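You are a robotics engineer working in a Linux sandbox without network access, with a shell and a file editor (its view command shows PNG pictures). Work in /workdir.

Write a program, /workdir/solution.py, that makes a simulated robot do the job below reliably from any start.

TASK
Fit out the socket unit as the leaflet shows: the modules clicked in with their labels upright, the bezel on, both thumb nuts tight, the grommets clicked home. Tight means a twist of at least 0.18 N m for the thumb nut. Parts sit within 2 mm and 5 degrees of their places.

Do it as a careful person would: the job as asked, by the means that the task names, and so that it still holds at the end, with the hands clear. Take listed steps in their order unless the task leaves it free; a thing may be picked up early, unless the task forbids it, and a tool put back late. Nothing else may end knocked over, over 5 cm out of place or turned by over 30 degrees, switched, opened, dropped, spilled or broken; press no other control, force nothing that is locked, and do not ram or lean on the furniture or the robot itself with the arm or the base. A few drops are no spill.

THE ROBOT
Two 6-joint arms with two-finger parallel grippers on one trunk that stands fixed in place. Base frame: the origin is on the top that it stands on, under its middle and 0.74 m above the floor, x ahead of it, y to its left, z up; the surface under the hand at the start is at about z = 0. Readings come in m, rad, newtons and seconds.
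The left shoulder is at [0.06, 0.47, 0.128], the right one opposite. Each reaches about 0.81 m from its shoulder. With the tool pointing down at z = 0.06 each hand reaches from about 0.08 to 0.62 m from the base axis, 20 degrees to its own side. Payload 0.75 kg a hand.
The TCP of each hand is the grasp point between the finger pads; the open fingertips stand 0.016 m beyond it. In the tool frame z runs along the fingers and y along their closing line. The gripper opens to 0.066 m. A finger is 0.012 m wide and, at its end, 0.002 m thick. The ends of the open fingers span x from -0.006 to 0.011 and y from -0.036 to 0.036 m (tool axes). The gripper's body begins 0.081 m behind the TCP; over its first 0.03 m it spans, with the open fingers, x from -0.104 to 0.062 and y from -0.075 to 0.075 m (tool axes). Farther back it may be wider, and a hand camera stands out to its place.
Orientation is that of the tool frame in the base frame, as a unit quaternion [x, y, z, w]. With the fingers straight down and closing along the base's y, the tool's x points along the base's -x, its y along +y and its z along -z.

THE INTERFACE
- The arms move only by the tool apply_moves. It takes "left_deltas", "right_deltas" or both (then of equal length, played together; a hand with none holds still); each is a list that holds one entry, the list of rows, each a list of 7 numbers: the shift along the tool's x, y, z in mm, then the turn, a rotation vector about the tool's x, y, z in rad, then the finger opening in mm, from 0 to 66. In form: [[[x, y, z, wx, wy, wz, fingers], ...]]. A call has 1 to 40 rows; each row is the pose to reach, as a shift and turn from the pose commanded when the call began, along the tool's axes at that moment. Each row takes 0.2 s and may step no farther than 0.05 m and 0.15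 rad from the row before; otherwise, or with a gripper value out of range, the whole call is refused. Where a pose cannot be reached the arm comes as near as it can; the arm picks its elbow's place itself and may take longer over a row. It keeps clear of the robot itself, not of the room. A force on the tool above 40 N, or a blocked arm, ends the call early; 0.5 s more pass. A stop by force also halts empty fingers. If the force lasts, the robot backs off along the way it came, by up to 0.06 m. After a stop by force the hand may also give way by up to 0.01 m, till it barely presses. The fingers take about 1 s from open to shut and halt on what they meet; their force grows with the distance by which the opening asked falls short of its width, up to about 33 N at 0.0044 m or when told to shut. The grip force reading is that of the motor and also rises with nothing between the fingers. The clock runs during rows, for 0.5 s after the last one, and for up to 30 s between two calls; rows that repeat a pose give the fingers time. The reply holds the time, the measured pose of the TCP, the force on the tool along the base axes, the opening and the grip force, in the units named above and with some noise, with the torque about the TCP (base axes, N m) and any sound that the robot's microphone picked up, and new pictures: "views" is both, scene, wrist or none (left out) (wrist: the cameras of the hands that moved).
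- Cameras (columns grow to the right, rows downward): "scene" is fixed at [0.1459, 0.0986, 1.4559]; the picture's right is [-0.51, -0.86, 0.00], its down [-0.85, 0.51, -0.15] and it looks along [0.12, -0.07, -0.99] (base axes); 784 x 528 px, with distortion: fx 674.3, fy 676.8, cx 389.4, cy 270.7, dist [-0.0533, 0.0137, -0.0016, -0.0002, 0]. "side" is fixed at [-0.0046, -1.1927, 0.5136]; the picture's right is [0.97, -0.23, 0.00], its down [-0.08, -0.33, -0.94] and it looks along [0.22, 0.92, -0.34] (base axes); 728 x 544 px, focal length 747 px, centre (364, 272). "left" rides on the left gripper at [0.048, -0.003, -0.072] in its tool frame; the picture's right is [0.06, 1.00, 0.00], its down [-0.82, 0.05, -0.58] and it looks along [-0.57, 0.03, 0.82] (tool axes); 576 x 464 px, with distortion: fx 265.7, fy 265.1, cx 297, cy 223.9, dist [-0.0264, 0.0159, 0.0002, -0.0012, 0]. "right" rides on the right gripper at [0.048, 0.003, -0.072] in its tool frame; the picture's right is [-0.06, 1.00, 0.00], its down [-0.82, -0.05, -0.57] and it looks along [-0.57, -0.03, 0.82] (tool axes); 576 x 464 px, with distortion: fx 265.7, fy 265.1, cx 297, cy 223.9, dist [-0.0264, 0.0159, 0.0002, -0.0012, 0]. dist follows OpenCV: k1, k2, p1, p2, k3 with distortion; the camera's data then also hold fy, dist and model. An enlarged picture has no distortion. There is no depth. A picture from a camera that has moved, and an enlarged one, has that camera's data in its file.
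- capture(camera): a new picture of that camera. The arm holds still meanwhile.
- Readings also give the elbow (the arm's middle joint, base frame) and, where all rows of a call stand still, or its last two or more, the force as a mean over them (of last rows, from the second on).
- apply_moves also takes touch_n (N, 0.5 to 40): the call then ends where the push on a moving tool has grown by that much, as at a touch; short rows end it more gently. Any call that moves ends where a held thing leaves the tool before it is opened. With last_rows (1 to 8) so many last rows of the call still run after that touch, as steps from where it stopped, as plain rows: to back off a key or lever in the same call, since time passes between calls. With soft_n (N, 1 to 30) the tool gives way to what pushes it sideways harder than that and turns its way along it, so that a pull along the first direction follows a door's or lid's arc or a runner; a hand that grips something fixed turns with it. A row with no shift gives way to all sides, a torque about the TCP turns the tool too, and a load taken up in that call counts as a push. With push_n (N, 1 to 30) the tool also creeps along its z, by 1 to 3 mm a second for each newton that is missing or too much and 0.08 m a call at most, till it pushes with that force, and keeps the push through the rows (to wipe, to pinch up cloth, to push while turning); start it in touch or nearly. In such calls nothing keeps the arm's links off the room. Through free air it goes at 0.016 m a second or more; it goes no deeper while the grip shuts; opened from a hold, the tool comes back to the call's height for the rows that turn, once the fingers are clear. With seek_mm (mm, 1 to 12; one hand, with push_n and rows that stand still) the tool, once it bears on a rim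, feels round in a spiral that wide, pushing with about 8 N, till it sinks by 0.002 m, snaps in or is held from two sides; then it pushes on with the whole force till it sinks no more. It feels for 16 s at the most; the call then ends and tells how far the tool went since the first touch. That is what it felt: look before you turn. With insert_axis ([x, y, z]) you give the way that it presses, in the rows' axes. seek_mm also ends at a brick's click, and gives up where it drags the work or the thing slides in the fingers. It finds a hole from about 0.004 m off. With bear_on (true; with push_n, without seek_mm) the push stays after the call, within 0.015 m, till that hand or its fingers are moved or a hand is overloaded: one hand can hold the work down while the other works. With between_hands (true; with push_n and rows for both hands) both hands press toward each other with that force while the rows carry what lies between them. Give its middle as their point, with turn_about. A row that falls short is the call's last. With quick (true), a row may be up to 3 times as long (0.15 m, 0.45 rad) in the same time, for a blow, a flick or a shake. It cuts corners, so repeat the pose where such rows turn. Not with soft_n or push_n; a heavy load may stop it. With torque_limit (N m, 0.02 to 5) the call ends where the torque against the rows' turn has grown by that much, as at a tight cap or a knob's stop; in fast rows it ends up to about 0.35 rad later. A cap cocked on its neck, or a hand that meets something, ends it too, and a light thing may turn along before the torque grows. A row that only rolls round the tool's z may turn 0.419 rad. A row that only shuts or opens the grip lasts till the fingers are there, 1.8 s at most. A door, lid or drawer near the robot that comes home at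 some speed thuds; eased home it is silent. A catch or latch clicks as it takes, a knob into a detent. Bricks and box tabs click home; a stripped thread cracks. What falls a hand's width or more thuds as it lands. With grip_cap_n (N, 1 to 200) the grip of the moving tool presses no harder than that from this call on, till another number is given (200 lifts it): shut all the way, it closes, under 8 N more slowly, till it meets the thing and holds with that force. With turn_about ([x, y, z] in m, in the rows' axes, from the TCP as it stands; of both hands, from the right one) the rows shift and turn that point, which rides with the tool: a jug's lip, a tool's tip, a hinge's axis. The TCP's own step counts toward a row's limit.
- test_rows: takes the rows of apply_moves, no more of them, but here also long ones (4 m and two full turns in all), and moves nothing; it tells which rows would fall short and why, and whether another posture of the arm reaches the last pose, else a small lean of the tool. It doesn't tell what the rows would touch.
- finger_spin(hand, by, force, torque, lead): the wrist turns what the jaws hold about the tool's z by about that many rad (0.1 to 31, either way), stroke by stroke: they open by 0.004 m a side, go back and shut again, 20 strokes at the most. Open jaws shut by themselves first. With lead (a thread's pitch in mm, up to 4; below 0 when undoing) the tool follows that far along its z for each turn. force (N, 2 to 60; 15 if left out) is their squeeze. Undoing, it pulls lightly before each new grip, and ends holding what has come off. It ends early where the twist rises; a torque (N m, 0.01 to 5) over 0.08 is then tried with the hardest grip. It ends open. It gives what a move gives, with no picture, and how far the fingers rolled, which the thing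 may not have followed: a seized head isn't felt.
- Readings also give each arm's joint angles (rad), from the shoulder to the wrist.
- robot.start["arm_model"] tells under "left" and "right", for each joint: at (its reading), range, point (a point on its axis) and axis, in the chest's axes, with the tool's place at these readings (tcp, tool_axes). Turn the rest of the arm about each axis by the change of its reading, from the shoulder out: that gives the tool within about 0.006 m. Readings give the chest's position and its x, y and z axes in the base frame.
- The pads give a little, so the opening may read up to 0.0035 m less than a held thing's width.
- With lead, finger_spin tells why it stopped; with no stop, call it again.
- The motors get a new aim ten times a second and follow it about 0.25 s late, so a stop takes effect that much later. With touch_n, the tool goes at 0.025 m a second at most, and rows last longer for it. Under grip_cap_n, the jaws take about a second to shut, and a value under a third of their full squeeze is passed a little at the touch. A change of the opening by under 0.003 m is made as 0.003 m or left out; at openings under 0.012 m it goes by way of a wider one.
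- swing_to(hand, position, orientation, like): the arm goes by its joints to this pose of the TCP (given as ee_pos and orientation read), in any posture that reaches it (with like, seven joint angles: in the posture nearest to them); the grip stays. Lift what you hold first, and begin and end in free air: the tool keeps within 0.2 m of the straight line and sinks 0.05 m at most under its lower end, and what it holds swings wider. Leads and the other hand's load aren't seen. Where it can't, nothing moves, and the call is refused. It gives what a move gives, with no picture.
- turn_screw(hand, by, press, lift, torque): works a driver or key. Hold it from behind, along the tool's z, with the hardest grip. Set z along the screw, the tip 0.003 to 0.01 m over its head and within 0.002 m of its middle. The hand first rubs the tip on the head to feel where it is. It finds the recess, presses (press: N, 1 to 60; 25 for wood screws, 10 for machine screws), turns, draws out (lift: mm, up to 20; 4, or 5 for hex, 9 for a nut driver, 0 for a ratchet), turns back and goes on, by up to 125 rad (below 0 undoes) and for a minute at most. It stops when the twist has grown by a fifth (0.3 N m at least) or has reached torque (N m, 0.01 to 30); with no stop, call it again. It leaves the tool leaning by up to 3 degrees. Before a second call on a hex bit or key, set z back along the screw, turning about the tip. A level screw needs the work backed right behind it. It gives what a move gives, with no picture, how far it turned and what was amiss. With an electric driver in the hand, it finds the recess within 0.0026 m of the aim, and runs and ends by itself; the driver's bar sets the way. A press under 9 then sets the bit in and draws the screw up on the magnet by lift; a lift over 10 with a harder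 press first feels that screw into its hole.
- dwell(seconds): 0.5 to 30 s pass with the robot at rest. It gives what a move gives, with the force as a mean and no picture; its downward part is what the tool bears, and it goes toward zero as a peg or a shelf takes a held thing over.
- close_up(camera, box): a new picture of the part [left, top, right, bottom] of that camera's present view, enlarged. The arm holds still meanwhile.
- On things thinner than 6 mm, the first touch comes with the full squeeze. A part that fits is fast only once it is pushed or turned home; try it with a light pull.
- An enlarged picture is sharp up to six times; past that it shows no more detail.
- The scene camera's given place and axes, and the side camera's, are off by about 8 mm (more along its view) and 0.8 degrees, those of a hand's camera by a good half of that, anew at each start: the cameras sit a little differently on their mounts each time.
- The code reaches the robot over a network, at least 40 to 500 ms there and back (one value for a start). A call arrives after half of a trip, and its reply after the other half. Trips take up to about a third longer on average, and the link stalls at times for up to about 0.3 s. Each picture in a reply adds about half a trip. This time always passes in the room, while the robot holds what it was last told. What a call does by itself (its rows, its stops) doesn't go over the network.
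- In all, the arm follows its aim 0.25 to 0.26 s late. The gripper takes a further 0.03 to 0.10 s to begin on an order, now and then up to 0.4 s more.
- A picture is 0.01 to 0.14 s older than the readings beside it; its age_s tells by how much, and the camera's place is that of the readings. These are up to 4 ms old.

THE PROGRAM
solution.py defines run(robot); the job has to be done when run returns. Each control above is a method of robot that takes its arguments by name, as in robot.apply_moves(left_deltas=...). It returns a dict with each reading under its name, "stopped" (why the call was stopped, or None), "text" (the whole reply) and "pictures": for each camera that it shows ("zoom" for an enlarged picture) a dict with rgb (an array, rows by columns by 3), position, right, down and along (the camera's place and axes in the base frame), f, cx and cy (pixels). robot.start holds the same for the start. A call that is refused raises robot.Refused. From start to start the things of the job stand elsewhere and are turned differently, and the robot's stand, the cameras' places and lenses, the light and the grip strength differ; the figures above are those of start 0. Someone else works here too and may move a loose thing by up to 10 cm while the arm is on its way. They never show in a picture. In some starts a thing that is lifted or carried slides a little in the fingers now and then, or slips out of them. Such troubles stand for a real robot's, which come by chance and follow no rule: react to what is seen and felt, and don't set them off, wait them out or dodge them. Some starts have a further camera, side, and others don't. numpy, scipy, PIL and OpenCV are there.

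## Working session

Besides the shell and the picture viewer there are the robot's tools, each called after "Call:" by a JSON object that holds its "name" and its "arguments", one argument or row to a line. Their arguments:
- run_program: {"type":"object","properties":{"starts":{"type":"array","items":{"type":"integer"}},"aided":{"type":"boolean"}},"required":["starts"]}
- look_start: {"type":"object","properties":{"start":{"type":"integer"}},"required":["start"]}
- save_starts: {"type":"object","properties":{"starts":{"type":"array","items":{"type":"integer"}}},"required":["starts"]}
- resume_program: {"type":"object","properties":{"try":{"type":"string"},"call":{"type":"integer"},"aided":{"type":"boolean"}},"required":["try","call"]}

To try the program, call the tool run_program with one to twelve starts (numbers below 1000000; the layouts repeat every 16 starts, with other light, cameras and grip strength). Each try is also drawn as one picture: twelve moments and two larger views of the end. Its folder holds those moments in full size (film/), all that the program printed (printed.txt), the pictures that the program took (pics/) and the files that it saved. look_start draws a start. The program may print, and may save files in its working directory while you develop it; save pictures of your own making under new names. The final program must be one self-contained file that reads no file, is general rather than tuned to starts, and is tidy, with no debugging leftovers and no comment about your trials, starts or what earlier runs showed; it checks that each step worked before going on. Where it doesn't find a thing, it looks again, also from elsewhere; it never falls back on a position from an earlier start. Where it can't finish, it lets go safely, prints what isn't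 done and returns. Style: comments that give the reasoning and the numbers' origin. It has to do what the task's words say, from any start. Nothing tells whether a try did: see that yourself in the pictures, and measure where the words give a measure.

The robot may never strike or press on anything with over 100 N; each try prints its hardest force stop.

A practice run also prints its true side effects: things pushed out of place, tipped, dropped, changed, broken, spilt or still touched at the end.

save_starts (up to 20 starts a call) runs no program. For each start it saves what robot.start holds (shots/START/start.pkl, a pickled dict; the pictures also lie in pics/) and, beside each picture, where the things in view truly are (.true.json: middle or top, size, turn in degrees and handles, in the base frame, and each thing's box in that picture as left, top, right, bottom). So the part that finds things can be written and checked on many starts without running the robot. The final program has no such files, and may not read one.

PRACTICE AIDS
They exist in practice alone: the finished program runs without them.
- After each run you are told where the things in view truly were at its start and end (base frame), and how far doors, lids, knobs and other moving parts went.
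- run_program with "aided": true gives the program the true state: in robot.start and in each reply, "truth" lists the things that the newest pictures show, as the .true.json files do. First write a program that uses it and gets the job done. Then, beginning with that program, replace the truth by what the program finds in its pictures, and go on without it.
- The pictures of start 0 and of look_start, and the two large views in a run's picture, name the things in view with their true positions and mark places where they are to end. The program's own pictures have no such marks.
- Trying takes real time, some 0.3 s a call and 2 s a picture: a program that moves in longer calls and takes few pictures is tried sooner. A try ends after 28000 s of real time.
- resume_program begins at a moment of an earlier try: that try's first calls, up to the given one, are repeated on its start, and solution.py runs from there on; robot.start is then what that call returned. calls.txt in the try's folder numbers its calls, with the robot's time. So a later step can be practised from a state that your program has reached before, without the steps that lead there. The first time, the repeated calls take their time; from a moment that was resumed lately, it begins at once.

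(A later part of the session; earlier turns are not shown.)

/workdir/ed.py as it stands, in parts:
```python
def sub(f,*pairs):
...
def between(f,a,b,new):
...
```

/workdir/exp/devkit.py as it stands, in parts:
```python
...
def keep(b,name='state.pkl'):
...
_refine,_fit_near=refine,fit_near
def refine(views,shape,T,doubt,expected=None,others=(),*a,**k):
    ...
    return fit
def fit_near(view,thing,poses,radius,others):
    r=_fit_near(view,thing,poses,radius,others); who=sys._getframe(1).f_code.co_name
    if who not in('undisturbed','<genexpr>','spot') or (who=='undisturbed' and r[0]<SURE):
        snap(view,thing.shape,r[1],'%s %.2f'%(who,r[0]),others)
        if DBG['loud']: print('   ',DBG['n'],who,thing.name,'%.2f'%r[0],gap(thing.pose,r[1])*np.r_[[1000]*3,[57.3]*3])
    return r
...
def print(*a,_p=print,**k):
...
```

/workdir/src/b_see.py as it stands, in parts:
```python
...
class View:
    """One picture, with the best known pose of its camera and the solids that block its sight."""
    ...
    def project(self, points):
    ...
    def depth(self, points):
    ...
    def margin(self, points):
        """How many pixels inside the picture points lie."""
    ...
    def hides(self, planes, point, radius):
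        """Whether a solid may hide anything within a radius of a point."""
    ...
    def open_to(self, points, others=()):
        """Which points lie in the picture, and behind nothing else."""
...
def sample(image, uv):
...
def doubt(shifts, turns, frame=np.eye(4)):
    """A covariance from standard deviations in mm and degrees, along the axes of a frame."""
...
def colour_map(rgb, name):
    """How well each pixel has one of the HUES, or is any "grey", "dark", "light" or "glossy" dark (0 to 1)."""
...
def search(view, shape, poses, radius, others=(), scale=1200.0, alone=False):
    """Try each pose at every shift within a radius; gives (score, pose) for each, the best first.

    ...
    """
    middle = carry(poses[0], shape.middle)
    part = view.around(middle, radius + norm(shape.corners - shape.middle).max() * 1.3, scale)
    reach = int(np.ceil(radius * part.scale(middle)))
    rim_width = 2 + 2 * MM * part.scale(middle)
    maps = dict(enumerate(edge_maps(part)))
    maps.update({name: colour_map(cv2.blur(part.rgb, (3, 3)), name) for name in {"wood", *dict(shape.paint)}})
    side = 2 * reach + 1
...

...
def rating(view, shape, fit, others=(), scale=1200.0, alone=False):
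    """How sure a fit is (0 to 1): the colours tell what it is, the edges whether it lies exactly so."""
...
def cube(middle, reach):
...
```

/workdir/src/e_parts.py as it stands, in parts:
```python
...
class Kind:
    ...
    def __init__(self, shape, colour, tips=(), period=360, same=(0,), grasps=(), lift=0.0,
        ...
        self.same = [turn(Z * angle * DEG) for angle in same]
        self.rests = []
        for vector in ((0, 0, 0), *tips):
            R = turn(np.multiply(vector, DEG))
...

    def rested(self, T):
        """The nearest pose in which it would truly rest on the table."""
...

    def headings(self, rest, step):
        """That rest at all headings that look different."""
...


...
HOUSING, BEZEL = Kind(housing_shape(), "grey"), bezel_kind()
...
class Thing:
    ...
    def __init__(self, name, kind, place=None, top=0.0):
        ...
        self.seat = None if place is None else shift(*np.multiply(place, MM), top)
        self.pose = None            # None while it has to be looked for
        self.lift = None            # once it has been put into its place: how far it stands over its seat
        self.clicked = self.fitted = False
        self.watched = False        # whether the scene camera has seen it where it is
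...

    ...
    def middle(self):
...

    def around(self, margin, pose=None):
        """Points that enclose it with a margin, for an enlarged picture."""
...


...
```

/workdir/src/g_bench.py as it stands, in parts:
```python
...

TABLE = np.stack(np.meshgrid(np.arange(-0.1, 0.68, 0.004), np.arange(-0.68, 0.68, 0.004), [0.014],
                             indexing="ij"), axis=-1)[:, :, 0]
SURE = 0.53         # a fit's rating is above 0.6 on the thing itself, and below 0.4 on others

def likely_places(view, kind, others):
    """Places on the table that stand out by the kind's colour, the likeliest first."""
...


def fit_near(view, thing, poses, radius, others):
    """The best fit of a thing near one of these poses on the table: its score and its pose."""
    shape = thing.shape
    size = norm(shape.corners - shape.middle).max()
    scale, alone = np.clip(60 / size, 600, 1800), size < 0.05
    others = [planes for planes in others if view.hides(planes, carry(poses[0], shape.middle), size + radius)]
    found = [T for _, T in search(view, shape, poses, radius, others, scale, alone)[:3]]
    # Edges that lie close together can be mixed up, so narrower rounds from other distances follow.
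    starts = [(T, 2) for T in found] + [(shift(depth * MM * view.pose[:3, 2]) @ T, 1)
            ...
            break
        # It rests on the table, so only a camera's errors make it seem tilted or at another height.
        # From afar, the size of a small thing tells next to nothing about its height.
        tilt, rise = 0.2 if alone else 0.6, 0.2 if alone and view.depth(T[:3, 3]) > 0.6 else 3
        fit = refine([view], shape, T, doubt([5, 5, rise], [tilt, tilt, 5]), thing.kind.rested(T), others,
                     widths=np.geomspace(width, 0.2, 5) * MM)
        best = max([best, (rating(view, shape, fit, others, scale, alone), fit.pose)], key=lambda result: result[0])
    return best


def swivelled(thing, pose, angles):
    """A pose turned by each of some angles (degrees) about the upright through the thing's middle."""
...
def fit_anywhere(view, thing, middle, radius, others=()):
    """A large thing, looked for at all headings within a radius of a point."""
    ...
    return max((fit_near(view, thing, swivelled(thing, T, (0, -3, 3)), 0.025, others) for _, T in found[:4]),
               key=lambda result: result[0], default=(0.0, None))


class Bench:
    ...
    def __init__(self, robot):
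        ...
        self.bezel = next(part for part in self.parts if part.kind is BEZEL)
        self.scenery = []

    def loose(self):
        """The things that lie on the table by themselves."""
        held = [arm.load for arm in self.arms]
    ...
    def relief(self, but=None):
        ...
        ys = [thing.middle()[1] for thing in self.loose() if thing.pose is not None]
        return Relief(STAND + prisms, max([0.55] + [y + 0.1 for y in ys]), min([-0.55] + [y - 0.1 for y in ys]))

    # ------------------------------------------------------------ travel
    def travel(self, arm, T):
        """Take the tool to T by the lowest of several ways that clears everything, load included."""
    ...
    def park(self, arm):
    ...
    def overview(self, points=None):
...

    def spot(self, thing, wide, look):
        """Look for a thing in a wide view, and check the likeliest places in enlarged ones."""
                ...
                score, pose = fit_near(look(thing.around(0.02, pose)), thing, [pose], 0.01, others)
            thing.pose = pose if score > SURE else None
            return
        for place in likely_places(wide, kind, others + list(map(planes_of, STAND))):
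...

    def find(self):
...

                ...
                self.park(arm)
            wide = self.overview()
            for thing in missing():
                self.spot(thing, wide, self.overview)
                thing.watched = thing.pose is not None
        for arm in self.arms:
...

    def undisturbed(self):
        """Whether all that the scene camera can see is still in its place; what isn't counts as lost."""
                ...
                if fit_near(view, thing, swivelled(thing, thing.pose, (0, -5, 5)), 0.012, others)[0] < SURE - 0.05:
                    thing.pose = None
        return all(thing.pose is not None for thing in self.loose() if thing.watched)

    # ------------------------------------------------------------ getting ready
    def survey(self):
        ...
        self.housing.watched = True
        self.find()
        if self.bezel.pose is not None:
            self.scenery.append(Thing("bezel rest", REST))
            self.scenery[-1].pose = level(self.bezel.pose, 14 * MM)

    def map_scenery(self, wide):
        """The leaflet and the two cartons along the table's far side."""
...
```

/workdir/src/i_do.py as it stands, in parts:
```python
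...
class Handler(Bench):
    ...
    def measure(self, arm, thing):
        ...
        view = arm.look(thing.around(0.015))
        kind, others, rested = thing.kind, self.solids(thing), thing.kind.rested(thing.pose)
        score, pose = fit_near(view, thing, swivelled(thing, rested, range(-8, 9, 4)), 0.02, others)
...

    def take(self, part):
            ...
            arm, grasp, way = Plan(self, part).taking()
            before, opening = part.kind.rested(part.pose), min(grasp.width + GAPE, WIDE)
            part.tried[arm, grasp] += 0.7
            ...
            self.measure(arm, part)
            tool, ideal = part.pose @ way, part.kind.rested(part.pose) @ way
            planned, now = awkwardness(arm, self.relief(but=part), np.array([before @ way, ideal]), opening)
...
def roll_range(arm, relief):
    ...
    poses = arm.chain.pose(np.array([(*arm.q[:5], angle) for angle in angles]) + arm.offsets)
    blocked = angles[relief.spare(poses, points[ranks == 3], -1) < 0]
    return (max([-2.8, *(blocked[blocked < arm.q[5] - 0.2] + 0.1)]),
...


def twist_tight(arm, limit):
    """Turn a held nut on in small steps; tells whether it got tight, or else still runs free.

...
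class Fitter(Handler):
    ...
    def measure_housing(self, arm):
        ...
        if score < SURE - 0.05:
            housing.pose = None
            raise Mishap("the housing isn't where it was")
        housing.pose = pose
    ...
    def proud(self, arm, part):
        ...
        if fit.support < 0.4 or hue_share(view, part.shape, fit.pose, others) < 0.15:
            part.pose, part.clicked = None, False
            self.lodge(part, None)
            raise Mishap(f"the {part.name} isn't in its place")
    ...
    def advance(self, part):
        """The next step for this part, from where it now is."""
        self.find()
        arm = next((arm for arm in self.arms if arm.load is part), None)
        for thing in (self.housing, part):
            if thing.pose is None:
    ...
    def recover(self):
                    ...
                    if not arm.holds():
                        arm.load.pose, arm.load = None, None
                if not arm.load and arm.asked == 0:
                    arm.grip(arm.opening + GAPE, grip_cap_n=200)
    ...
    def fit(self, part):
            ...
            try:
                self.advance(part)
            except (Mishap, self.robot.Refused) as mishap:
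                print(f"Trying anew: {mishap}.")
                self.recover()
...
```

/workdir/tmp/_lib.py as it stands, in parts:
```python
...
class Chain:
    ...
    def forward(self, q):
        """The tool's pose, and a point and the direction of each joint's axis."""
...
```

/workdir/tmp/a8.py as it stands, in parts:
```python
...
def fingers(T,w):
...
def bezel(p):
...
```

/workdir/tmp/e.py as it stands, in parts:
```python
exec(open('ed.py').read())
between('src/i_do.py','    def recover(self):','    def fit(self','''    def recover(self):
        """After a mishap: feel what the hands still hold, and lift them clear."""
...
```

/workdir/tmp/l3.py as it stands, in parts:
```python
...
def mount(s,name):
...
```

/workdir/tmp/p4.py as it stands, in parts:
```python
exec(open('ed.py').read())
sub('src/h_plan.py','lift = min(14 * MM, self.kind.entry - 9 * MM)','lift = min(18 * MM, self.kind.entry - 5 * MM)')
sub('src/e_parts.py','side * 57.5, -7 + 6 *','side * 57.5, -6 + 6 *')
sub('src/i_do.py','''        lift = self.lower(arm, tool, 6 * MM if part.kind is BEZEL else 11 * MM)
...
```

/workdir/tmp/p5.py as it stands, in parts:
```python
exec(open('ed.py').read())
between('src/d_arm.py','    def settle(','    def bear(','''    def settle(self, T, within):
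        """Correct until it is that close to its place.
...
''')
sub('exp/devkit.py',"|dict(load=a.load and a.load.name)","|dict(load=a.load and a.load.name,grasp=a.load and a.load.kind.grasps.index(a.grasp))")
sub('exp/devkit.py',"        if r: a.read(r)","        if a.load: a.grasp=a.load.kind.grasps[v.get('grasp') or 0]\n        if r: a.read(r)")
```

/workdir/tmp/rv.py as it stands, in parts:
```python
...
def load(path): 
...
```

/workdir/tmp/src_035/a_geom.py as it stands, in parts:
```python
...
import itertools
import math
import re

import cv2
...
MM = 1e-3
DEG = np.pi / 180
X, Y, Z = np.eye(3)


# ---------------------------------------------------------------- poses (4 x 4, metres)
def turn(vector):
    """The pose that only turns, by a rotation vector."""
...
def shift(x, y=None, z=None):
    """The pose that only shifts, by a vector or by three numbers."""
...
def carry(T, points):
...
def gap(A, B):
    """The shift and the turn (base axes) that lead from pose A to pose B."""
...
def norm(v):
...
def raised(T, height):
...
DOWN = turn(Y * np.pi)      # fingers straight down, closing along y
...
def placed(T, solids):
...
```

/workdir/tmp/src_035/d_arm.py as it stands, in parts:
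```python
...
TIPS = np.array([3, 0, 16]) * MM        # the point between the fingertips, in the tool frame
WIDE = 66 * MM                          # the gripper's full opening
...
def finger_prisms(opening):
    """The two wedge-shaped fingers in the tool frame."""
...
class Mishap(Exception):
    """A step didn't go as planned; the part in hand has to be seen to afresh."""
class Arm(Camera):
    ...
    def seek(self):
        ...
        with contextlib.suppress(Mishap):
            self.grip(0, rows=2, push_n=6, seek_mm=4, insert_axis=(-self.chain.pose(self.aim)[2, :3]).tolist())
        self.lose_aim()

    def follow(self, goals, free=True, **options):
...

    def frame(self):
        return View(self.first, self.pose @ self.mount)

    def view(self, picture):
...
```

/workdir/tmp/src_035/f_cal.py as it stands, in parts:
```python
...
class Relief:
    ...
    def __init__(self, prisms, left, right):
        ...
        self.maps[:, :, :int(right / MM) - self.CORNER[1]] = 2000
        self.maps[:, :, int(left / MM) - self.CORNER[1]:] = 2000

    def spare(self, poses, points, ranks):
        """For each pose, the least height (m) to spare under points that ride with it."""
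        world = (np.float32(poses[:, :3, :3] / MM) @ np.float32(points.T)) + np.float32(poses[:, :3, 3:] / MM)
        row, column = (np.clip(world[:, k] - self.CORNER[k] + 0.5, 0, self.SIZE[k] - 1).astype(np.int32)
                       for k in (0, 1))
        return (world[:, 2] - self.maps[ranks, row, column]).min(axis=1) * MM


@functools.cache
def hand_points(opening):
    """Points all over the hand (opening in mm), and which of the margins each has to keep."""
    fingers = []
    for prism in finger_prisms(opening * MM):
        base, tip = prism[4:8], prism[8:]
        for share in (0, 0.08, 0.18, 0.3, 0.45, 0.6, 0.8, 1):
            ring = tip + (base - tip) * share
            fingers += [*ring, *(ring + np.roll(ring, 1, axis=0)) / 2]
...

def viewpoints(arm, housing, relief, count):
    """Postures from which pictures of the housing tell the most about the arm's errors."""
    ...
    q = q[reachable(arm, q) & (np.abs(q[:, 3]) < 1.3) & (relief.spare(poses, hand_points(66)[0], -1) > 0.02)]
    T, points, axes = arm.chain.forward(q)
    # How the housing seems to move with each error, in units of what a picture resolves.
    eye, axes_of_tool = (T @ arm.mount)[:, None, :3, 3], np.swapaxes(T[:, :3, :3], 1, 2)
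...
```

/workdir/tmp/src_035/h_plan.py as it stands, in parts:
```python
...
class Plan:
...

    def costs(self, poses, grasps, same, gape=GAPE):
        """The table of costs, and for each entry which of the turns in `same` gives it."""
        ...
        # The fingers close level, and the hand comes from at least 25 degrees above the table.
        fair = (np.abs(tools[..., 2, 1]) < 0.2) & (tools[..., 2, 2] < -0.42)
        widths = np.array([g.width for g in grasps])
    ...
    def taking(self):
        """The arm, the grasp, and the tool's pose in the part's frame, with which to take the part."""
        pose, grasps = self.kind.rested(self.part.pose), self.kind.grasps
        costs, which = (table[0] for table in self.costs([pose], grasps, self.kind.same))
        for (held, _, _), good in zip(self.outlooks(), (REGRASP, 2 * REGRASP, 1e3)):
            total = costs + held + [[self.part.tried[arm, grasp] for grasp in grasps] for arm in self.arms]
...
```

```bash
cd /workdir; python tmp/t1.py runs/036_start69 836 848 | cut -c1-330; python tmp/t1.py runs/036_start71 951 960 | cut -c1-300; ls runs/036_start76/dbg16[78].jpg; ls runs/036_start71/pics | awk -F_ '$1>1000' | grep png | sort -n | sed -n '1,60p' | tr '\n' ' '
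```

```text
836 1656.1 dwell right  [ 0.186 -0.244  0.093] [ 0.983 -0.246  2.313  0.119  1.035  0.115] [1.0, 0.8, -0.3] 0.0253 
837 close_up right
838 1658.0 apply right (1, array([ 2.199, -0.471, -0.412,  0.001,  0.011, -0.01 ,  0.   ])) [ 0.186 -0.245  0.093] [ 0.983 -0.246  2.313  0.119  1.038  0.106] [-0.6, 0.5, -3.7] 0.0253 
839 1659.3 apply right (2, array([-0.096, -0.671,  3.669, -0.024, -0.01 ,  0.014,  0.   ])) [ 0.186 -0.245  0.089] [ 0.97  -0.246  2.327  0.138  1.014  0.094] [3.6, 5.1, -0.4] 0.0253 
840 1677.4 apply right (2, array([0., 0., 0., 0., 0., 0., 0.])) [ 0.187 -0.244  0.084] [ 0.951 -0.243  2.344  0.168  0.983  0.035] [-9.6, -0.3, 9.4] 0.0253 the right tool went since the first touch: [0.0002, -0.0007, -0.0002]
841 1678.7 dwell right  [ 0.187 -0.244  0.084] [ 0.951 -0.243  2.344  0.166  0.983  0.037] [-8.9, 0.7, 9.3] 0.0253 
842 close_up right
843 1680.6 apply right (1, array([ 0.,  0.,  0.,  0.,  0.,  0., 36.])) [ 0.191 -0.248  0.082] [ 0.939 -0.232  2.344  0.155  0.984  0.038] [-3.8, 0.2, 2.0] 0.0368 
844 1682.4 apply right (4, array([ -3.112,   1.436, -37.304,   0.005,   0.   ,  -0.007,  36.   ])) [ 0.197 -0.254  0.111] [ 0.918 -0.271  2.267  0.127  1.127  0.045] [0.6, 1.6, -5.1] 0.0361 
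845 1683.5 swing right  [ 0.197 -0.254  0.111] [ 0.918 -0.272  2.265  0.127  1.127  0.045] [2.5, 1.9, -0.9] 0.0361 
846 1685.4 apply right (5, array([  1.085,  23.248, -51.196,  -0.03 ,  -0.009,  -0.028,  38.   ])) [ 0.183 -0.245  0.161] [ 0.962 -0.337  2.152  0.147  1.293  0.08 ] [1.2, 0.8, -5.3] 0.0391 
847 1686.8 dwell right  [ 0.183 -0.244  0.161] [ 0.962 -0.337  2.15   0.147  1.295  0.08 ] [1.1, 1.0, -4.5] 0.0391 
848 capture right
951 1874.9 apply left (4, array([ 4.204,  5.082, 27.857, -0.002,  0.014,  0.13 , 42.   ])) [ 0.301 -0.007  0.054] [ 1.1    0.695  1.1    0.009  1.328 -0.15 ] [0.2, -1.5, 2.9] 0.042 
952 1876.1 apply left (2, array([ 0.337, -4.233, 33.14 ,  0.   ,  0.   ,  0.009, 42.   ])) [ 0.299 -0.007  0.023] [ 1.103  0.728  1.147  0.009  1.25  -0.157] [0.8, -1.4, 2.9] 0.042 
953 1877.6 apply left (1, array([0., 0., 0., 0., 0., 0., 0.])) [ 0.299 -0.007  0.022] [ 1.105  0.73   1.148  0.007  1.248 -0.157] [2.0, -3.2, 6.2] 0.0269 
954 1879.1 apply left (4, array([ -4.369,   0.971, -73.079,  -0.004,  -0.034,  -0.004,   0.   ])) [ 0.299 -0.007  0.073] [ 1.105  0.684  1.054  0.007  1.393 -0.157] [1.0, -2.9, -6.1] 0.0269 
955 1880.4 dwell right  [ 0.205 -0.454  0.329] [ 0.12  -0.614  1.768 -0.012  2.009  0.194] [0.5, 1.1, -0.1] 0.0419 
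956 close_up left
957 1884.2 apply left (23, array([157.58 , -91.178, -42.614,   0.015,   0.012,   0.252,   0.   ])) [0.238 0.035 0.105] [ 1.18   0.422  1.393  0.009  1.318 -0.19 ] [-0.2, 1.8, -1.1] 0.0 stopped in row 11 (left hand): the held thing left the tool; the commanded pose is now the measured one
958 1885.1 apply left (1, array([0., 0., 0., 0., 0., 0., 0.])) [0.238 0.035 0.105] [ 1.18   0.422  1.393  0.009  1.318 -0.19 ] [-1.0, 1.9, -0.9] 0.0 
959 1886.3 apply left (1, array([ 0.,  0.,  0.,  0.,  0.,  0., 14.])) [0.238 0.035 0.105] [ 1.18   0.422  1.393  0.009  1.318 -0.19 ] [-0.1, 1.3, -1.3] 0.014 
960 1887.8 apply left (4, array([ -0.963,  -0.397, -53.52 ,  -0.003,  -0.016,   0.001,  14.   ])) [0.238 0.035 0.147] [ 1.18   0.401  1.285  0.009  1.457 -0.19 ] [1.2, -1.7, -5.3] 0.014 
runs/036_start76/dbg167.jpg
runs/036_start76/dbg168.jpg
1004_zoom.png 1012_scene.png 1015_left.png 1018_left.png 1022_left.png 1025_left.png 1029_left.png 1032_left.png 1037_right.png 1040_right.png 1044_right.png 1047_right.png 1051_right.png 1054_right.png 1058_scene.png 1059_zoom.png 1062_left.png 1065_left.png 1069_left.png 1072_left.png 1076_left.png 1079_left.png 1084_right.png 1087_right.png 1091_right.png 1094_right.png 1098_right.png 1101_right.png 1105_scene.png 1108_left.png 1111_left.png 1115_left.png 1118_left.png 1122_left.png 1125_left.png 1130_right.png 1133_right.png 1137_right.png 1140_right.png 1144_right.png 1147_right.png 1150_scene.png 1153_left.png 1156_left.png 1160_left.png 1163_left.png 1167_left.png 1170_left.png 1175_right.png 1178_right.png 1182_right.png 1185_right.png 1189_right.png 1192_right.png 1195_scene.png 1198_left.png 1201_left.png 1205_left.png 1208_left.png 1212_left.png 
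```

```bash
cd /workdir; ls runs/036_start71/pics | grep png | awk -F_ '$1>955 && $1<1010' | sort -n | tr '\n' ' '; python - <<'EOF'
import cv2,numpy as np,glob
R='/workdir/runs/036_start71/pics/'
a=cv2.imread(R+'1012_scene.png'); c=cv2.resize(a[130:330,250:550],None,fx=2.32,fy=2.32,interpolation=cv2.INTER_CUBIC)[:464,:576]
ims=[c]+[cv2.imread(R+f) for f in ('1015_left.png','1022_left.png','1029_left.png','1037_right.png','1044_right.png')]
ims=[cv2.resize(i,(432,348)) for i in ims]
cv2.imwrite('/workdir/tmp/m.png',np.vstack([np.hstack(ims[:3]),np.hstack(ims[3:])]))
EOF
```

```text
971_right.png 973_zoom.png 976_scene.png 978_zoom.png 984_zoom.png 987_zoom.png 996_scene.png 998_zoom.png 1004_zoom.png 
```

View /workdir/tmp/m.png

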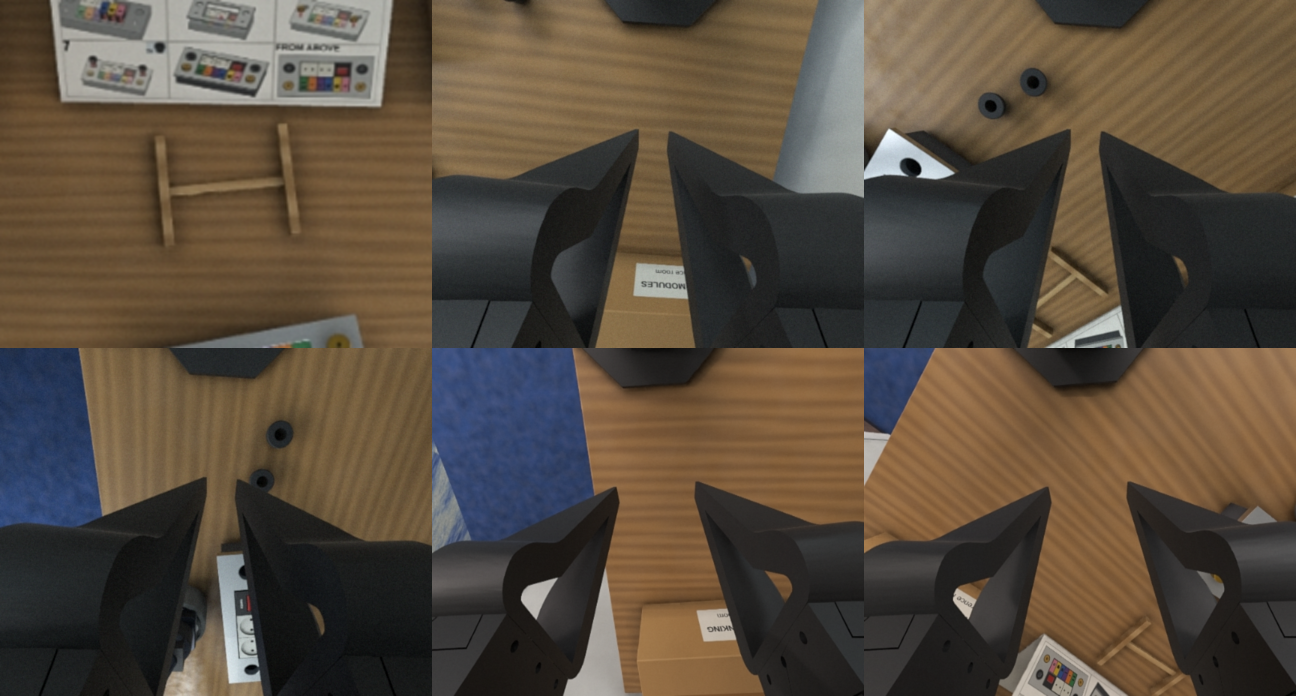

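```bash
cd /workdir; cat > tmp/ed1.py <<'EOF'
exec(open('ed.py').read())
sub('src/a_geom.py','''X, Y, Z = np.eye(3)
''','''X, Y, Z = np.eye(3)
RANDOM = np.random.default_rng(0)
''')
sub('src/d_arm.py','''insert_axis=(-self.chain.pose(self.aim)[2, :3]).tolist())
        self.lose_aim()
''','''insert_axis=(-self.chain.pose(self.aim)[2, :3]).tolist())
        self.swing(self.q)      # the search may have left the commanded pose a centimetre to the side
''')
between('src/e_parts.py','''        self.rests = []
''','''    def rested(self, T):''','''        self.rests = [raised(self.grounded(turn(np.multiply(vector, DEG))), lift) for vector in ((0, 0, 0), *tips)]

    def grounded(self, R):
        """The pose with that turn in which it touches the table, its middle over the origin."""
        x, y, _ = carry(R, self.shape.middle)
        return shift(-x, -y, -carry(R, self.shape.corners)[:, 2].min()) @ R

    def tumbled(self):
        """Many poses in which it may have come to lie after a fall; a large flat thing only tilts."""
        if len(self.rests) == 1:
            return [self.grounded(turn(np.r_[RANDOM.normal(0, 0.1, 2), 0]) @ turn(Z * angle * DEG))
                    for angle in np.arange(0, 360, 0.6)]
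        count = 200 if self.period == 1 else 1200       # one of them is within some 12 degrees of any turn
        return [self.grounded(turn(v)) for v in Rotation.from_quat(RANDOM.normal(size=(count, 4))).as_rotvec()]

''')
sub('src/e_parts.py','''    def headings(self, rest, step):''','''    def askew(self, T):
        """Whether a part leans or lies on something, by more than a camera's errors can make it seem."""
        way = gap(self.rested(T), T)
        return bool(self.grasps) and (abs(way[2]) > 7 * MM or norm(way[3:]) > 6 * DEG)

    def settled(self, T):
        """How it truly lies, if it is seen at T."""
        return T if self.askew(T) else self.rested(T)

    def headings(self, rest, step):''',
'''        self.pose = None            # None while it has to be looked for
''','''        self.pose = None            # None while it has to be looked for
        self.last = np.array([0.3, 0, 0])       # where it was when it got lost; at first, the table's middle
''','''    def around(self, margin, pose=None):''','''    def lose(self, where=None):
        self.last = self.middle() if where is None else where
        self.pose, self.read, self.watched = None, False, False

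    def around(self, margin, pose=None):''')

sub('src/f_cal.py','''        self.maps[:, :, int(left / MM) - self.CORNER[1]:] = 2000

    def spare(self, poses, points, ranks):
        """For each pose, the least height (m) to spare under points that ride with it."""
        world = (np.float32(poses[:, :3, :3] / MM) @ np.float32(points.T)) + np.float32(poses[:, :3, 3:] / MM)
        row, column = (np.clip(world[:, k] - self.CORNER[k] + 0.5, 0, self.SIZE[k] - 1).astype(np.int32)
                       for k in (0, 1))
        return (world[:, 2] - self.maps[ranks, row, column]).min(axis=1) * MM
''','''        self.maps[:, :, int(left / MM) - self.CORNER[1]:] = 2000

    def heights(self, x, y, ranks):
        """All in millimetres; ranks tell which of the margins to keep."""
        row, column = (np.clip(v - corner + 0.5, 0, size - 1).astype(np.int32)
                       for v, corner, size in zip((x, y), self.CORNER, self.SIZE))
        return self.maps[ranks, row, column]

    def spare(self, poses, points, ranks):
        """For each pose, the least height (m) to spare under points that ride with it."""
        world = (np.float32(poses[:, :3, :3] / MM) @ np.float32(points.T)) + np.float32(poses[:, :3, 3:] / MM)
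        return (world[:, 2] - self.heights(world[:, 0], world[:, 1], ranks)).min(axis=1) * MM

    def drape(self, points):
        """Points over the table, each lifted by the height of what stands under it."""
        heights = self.heights(points[..., 0] / MM, points[..., 1] / MM, 0) - self.MARGINS[0]
        return points + heights[..., None] * Z * MM
''')
between('src/f_cal.py','def viewpoints(','''    T, points, axes = arm.chain.forward(q)
''','''def lookouts(arm, target, relief, count, steepness):
    """Of so many random postures whose camera looks at a point, those that the arm can take."""
    poses = []
    for _ in range(count):
        R = turn(np.r_[RANDOM.normal(0, 0.35, 2), 0]) @ turn(Z * RANDOM.uniform(-np.pi, np.pi)) @ DOWN
        # The fingers hide the picture's lower part, so the point is put above its middle.
        sight = np.array([RANDOM.uniform(-0.35, -0.1), RANDOM.uniform(-0.3, 0.3), 1]) * RANDOM.uniform(0.2, 0.27)
        if -(R[:3, :3] @ sight)[2] > steepness * norm(sight):
            poses.append(shift(target - R[:3, :3] @ (arm.mount[:3, 3] + sight)) @ R)
    poses = np.array(poses)
    q = arm.joints(poses)
    return q[reachable(arm, q) & (np.abs(q[:, 3]) < 1.3) & (relief.spare(poses, hand_points(66)[0], -1) > 0.02)]


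def viewpoints(arm, housing, relief, count):
    """Postures from which pictures of the housing tell the most about the arm's errors."""
    q = lookouts(arm, housing[:3, 3], relief, 2500, 0.82)       # from lower down, bevels falsify its edges
''')

between('src/g_bench.py','def likely_places(','def fit_near(','''def likely_places(view, kind, ground, others):
    """Places on a grid that stand out by the kind's colour, the likeliest first."""
    colours = sample(view.rgb, view.project(ground))
    share, wood = (colour_map(colours, name) * (view.margin(ground) > 0) for name in (kind.colour, "wood"))
    # What is on the table has wood round it, unless it lies on one of the low things there.
    backing = np.maximum(2 * cv2.blur(wood, (25, 25)), ground[..., 2] > 0.02) * (ground[..., 2] < 0.09)
    response = (cv2.blur(share, (5, 5)) - cv2.blur(share, (21, 21))) * np.minimum(backing, 1)
    places = []
    for _ in range(60):
        row, column = np.unravel_index(response.argmax(), response.shape)
        if response[row, column] < 0.08 or len(places) == 5:
            break
        clear = view.clear(ground[row, column][None], [*view.blockers, *others], -5 * MM)[0]
        places += [ground[row, column]] if clear else []
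        cv2.circle(response, (int(column), int(row)), 8 if clear else 4, 0, -1)
    return places


''')
sub('src/g_bench.py','''    """The best fit of a thing near one of these poses on the table: its score and its pose."""''','''    """The best fit of a thing near one of these poses: its rating and its pose."""''',
'''        # It rests on the table, so only a camera's errors make it seem tilted or at another height.
        # From afar, the size of a small thing tells next to nothing about its height.
        tilt, rise = 0.2 if alone else 0.6, 0.2 if alone and view.depth(T[:3, 3]) > 0.6 else 3
        fit = refine([view], shape, T, doubt([5, 5, rise], [tilt, tilt, 5]), thing.kind.rested(T), others,
                     widths=np.geomspace(width, 0.2, 5) * MM)
        best = max([best, (rating(view, shape, fit, others, scale, alone), fit.pose)], key=lambda result: result[0])
    return best
''','''        if near and thing.kind.askew(T):
            fit = refine([view], shape, T, doubt([8] * 3, [15] * 3), None, others, np.geomspace(2 * width, 0.2, 9) * MM)
        else:
            # It rests on the table, so only a camera's errors make it seem tilted or at another height.
            # From afar, the size of a small thing tells next to nothing about its height.
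            tilt, rise = 0.2 if small else 0.6, 0.2 if small and not near else 3
            fit = refine([view], shape, T, doubt([5, 5, rise], [tilt, tilt, 5]), thing.kind.rested(T), others,
                         np.geomspace(width, 0.2, 5) * MM)
        best = max(best, (rating(view, shape, fit, others, scale, alone), fit.pose), key=SCORE)
    return best


def fit_lying(view, thing, place, others):
    """A part near a place of the grid, in any of its ways to rest or, seen from close by, askew."""
    kind, best = thing.kind, (0.0, None)
    for rest in kind.rests if place[2] < 0.02 else ():
        poses = [shift(*place[:2], 0) @ T for T in kind.headings(rest, 10)]
        best = max(best, fit_near(view, thing, poses, 0.028, others), key=SCORE)
    if best[0] < 0.68 and view.depth(place) < NEAR:
        # With so many poses to choose from, a wrong one fits better too.
        score, pose = fit_near(view, thing, [shift(place - Z * LOW) @ T for T in kind.tumbled()], 0.02, others, 8)
        best = max(best, (score - 0.08, pose), key=SCORE)
    return best
''','''def fit_near(view, thing, poses, radius, others):''','''def fit_near(view, thing, poses, radius, others, tries=3):''',
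'''    scale, alone = np.clip(60 / size, 600, 1800), size < 0.05
    others = [planes for planes in others if view.hides(planes, carry(poses[0], shape.middle), size + radius)]
    found = [T for _, T in search(view, shape, poses, radius, others, scale, alone)[:3]]
''','''    middle = carry(poses[0], shape.middle)
    scale, small, near = np.clip(60 / size, 600, 1800), size < 0.05, view.depth(middle) < NEAR
    alone = small and middle[2] < 0.04
    others = [planes for planes in others if view.hides(planes, middle, size + radius)]
    found = [T for _, T in search(view, shape, poses, radius, others, scale, alone)[:tries]]
''','''               key=lambda result: result[0], default=(0.0, None))''','''               key=SCORE, default=(0.0, None))''',
'''TABLE = np.stack(np.meshgrid(np.arange(-0.1, 0.68, 0.004), np.arange(-0.68, 0.68, 0.004), [0.014],
''','''LOW = 14 * MM       # about the height of a loose part's middle
NEAR = 0.6          # the hands' cameras see things from nearer than this, the scene camera from farther
SCORE = operator.itemgetter(0)
TABLE = np.stack(np.meshgrid(np.arange(-0.1, 0.68, 0.004), np.arange(-0.68, 0.68, 0.004), [LOW],
''','''        self.scenery = []

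    def loose''','''        self.scenery = []
        self.ends = [0.55, -0.55]

    def loose''','''        return Relief(STAND + prisms, max([0.55] + [y + 0.1 for y in ys]), min([-0.55] + [y - 0.1 for y in ys]))
''','''        self.ends = max([self.ends[0]] + [y + 0.1 for y in ys]), min([self.ends[1]] + [y - 0.1 for y in ys])
        return Relief(STAND + prisms, *self.ends)
''','''                    thing.pose = None
        return all(thing.pose is not None for thing in self.loose() if thing.watched)
''','''                    thing.lose()
                    calm = False
        return calm
''','''        wide = self.overview()
        for thing in self.loose():
            if thing.pose is None or not thing.watched:
''','''        wide, calm = self.overview(), True
        for thing in self.loose():
            if not thing.watched:
''','''        self.find()
        if self.bezel.pose is not None:''','''        self.find(self.parts)
        if self.bezel.pose is not None:''')
between('src/g_bench.py','    def spot(self','    def undisturbed(','''    def spot(self, thing, wide, look, ground=TABLE):
        """Look for a thing in a wide view, and check the likeliest places in enlarged ones."""
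        others = self.solids(thing)
        if thing.kind in (HOUSING, BEZEL):
            score, pose = fit_anywhere(wide, thing, (0.28, 0.0), 0.38)
            if score > SURE - 0.05:
                score, pose = fit_near(look(thing.around(0.02, pose)), thing, [pose], 0.01, others)
            thing.pose = pose if score > SURE else None
            return
        for place in likely_places(wide, thing.kind, ground, others + list(map(planes_of, STAND))):
            score, pose = fit_lying(look(cube(place, 0.045)), thing, place, others)
            if score > SURE:
                thing.pose = pose
                return

    def hunt(self, thing):
        """Look with the hands' cameras: first round where it was last, and where the scene camera can't see."""
        relief, solids = self.relief(), self.solids() + list(map(planes_of, STAND))
        ground = relief.drape(TABLE)
        points = ground[::3, ::3].reshape(-1, 3)
        points = points[(points[:, 2] < 0.09) & (points[:, 0] > -0.03)]
        shades = solids + [planes for arm in self.arms for planes in arm.shadow()]
        hidden = ~self.scene.frame().clear(points, shades, -12 * MM)
        hopes = (0.3 + hidden) / (1 + (norm((points - thing.last)[:, :2]) / 0.07) ** 3)
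        for _ in range(16):
            target = points[hopes.argmax()]
            near = np.flatnonzero(norm(points - target) < 0.16)
            options = [(arm, q) for arm in self.arms if not arm.load
                       for q in lookouts(arm, target, relief, 300, 0.6)[:15]]
            seen = [near[arm.frame(q).open_to(points[near], solids)] for arm, q in options]
            hopes[norm(points - target) < 0.02] *= 0.3
            if options:
                k = np.argmax([hopes[indices].sum() for indices in seen])
                (arm, q), hopes[seen[k]] = options[k], 0.15 * hopes[seen[k]]
                with contextlib.suppress(Mishap):
                    arm.asked = WIDE
                    self.travel(arm, arm.chain.pose(q + arm.offsets))
                    self.spot(thing, arm.look(), arm.look, ground)
            if thing.pose is not None:
                return

    def find(self, needed):
        """Look from above for all things whose places aren't known, and hunt for those that are needed."""
        # Large things come first and dark ones last, when the modules' dark bodies are accounted for.
        missing = sorted((thing for thing in self.loose() if thing.pose is None),
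                         key=lambda thing: (thing.kind not in (HOUSING, BEZEL), thing.kind.colour == "dark"))
        if missing:
            for arm in self.arms:
                self.park(arm)
            wide = self.overview()
            for thing in missing:
                self.spot(thing, wide, self.overview)
                thing.watched = thing.pose is not None
        for thing in missing:
            if thing.pose is None and thing in needed:
                self.hunt(thing)

''')
sub('src/a_geom.py','import math\n','import math\nimport operator\n')
sub('src/d_arm.py','''    def frame(self):
        return View(self.first, self.pose @ self.mount)
''','''    def frame(self, q=None):
        """What the whole picture would take in, now or from another posture, past the open fingers."""
        T = self.pose if q is None else self.chain.pose(q + self.offsets)
        return View(self.first, T @ self.mount, placed(T, map(planes_of, finger_prisms(WIDE))))
''')
between('src/i_do.py','''        kind, others, rested = thing.kind''','''        thing.pose = pose
        if pose[2, 2] > 0.9''','''        others, settled = self.solids(thing), thing.kind.settled(thing.pose)
        score, pose = fit_near(view, thing, swivelled(thing, settled, range(-8, 9, 4)), 0.02, others)
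        if score < 0.72:        # from afar, one way of lying can be taken for another
            place = self.relief(but=thing).drape(thing.middle() * (1, 1, 0) + Z * LOW)
            score, pose = max((score + 0.02, pose), fit_lying(view, thing, place, others), key=SCORE)
        if score < SURE:
            thing.lose()
            raise Mishap(f"the {thing.name} isn't where it was")
''')
sub('src/i_do.py','''before, opening = part.kind.rested(part.pose)''','''before, opening = part.kind.settled(part.pose)''',
'''part.pose @ way, part.kind.rested(part.pose) @ way''','''part.pose @ way, part.kind.settled(part.pose) @ way''',
'''            housing.pose = None
            raise''','''            housing.lose()
            raise''','''            part.pose, part.clicked = None, False
''','''            part.lose(seat[:3, 3])
            part.clicked = False
''','''                        arm.load.pose, arm.load = None, None
''','''                        arm.load.lose(carry(arm.pose, TIPS))
                        arm.load = None
''','''        self.find()
        arm = next((arm for arm in self.arms if arm.load is part), None)
        for thing in (self.housing, part):
            if thing.pose is None:
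                raise Mishap(f"the {thing.name} wasn't found")
''','''        arm = next((arm for arm in self.arms if arm.load is part), None)
''','''            try:
                self.advance(part)
''','''            try:
                self.find([self.housing, part])
                if self.housing.pose is None or part.pose is None:
                    print(f"The {part.name if part.pose is None else self.housing.name} wasn't found.")
                    break
                self.advance(part)
''')
between('src/i_do.py','''    blocked = angles[relief.spare''','''def twist_tight''','''    for rank in (4, 3):         # next to the stand's pole, the smaller margin has to do
        blocked = angles[relief.spare(poses, points[ranks == 3], rank) < 0]
        low = max([-2.8, *(blocked[blocked < arm.q[5] - 0.2] + 0.1)])
        high = min([2.8, *(blocked[blocked > arm.q[5] + 0.2] - 0.1)])
        if high - low > 1.5:
            break
    return low, high


''')
sub('src/h_plan.py','''self.kind.rested(self.part.pose), self.kind.grasps''','''self.kind.settled(self.part.pose), self.kind.grasps''',
'''        fair = (np.abs(tools[..., 2, 1]) < 0.2) & (tools[..., 2, 2] < -0.42)''','''        fair = (np.abs(tools[..., 2, 1]) < slant) & (tools[..., 2, 2] < -0.42)''',
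'''def costs(self, poses, grasps, same, gape=GAPE):''','''def costs(self, poses, grasps, same, gape=GAPE, slant=0.2):''',
'''        costs, which = (table[0] for table in self.costs([pose], grasps, self.kind.same))
''','''        slant = 0.6 if self.kind.askew(pose) else 0.2
        costs, which = (table[0] for table in self.costs([pose], grasps, self.kind.same, GAPE, slant))
''')
sub('exp/devkit.py','''def fit_near(view,thing,poses,radius,others):
    r=_fit_near(view,thing,poses,radius,others); who=sys._getframe(1).f_code.co_name
    if who not in('undisturbed','<genexpr>','spot') or (who=='undisturbed' and r[0]<SURE):''','''def fit_near(view,thing,poses,radius,others,*a):
    r=_fit_near(view,thing,poses,radius,others,*a); who=sys._getframe(1).f_code.co_name
    if who=='fit_lying': who='lying' if not a else 'askew'
    if who not in('undisturbed','<genexpr>','spot','lying') or (who=='undisturbed' and r[0]<SURE) or (who=='lying' and r[0]>.45 and view.pose[2,3]<.6):''',
'''gap(thing.pose,r[1])*np.r_[[1000]*3,[57.3]*3])''','''gap(thing.pose,r[1])*np.r_[[1000]*3,[57.3]*3] if thing.pose is not None else carry(r[1],thing.shape.middle)*1000)''')
EOF
python tmp/ed1.py; python build.py; grep -n "pose = None\|pose, .* = None\|\.watched" src/*.py
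```

```text
2083 lines
src/e_parts.py:192:        self.pose = None            # None while it has to be looked for
src/e_parts.py:196:        self.watched = False        # whether the scene camera has seen it where it is
src/e_parts.py:208:        self.pose, self.read, self.watched = None, False, False
src/g_bench.py:243:                thing.watched = thing.pose is not None
src/g_bench.py:252:            if not thing.watched:
src/g_bench.py:285:        self.housing.watched = True
```

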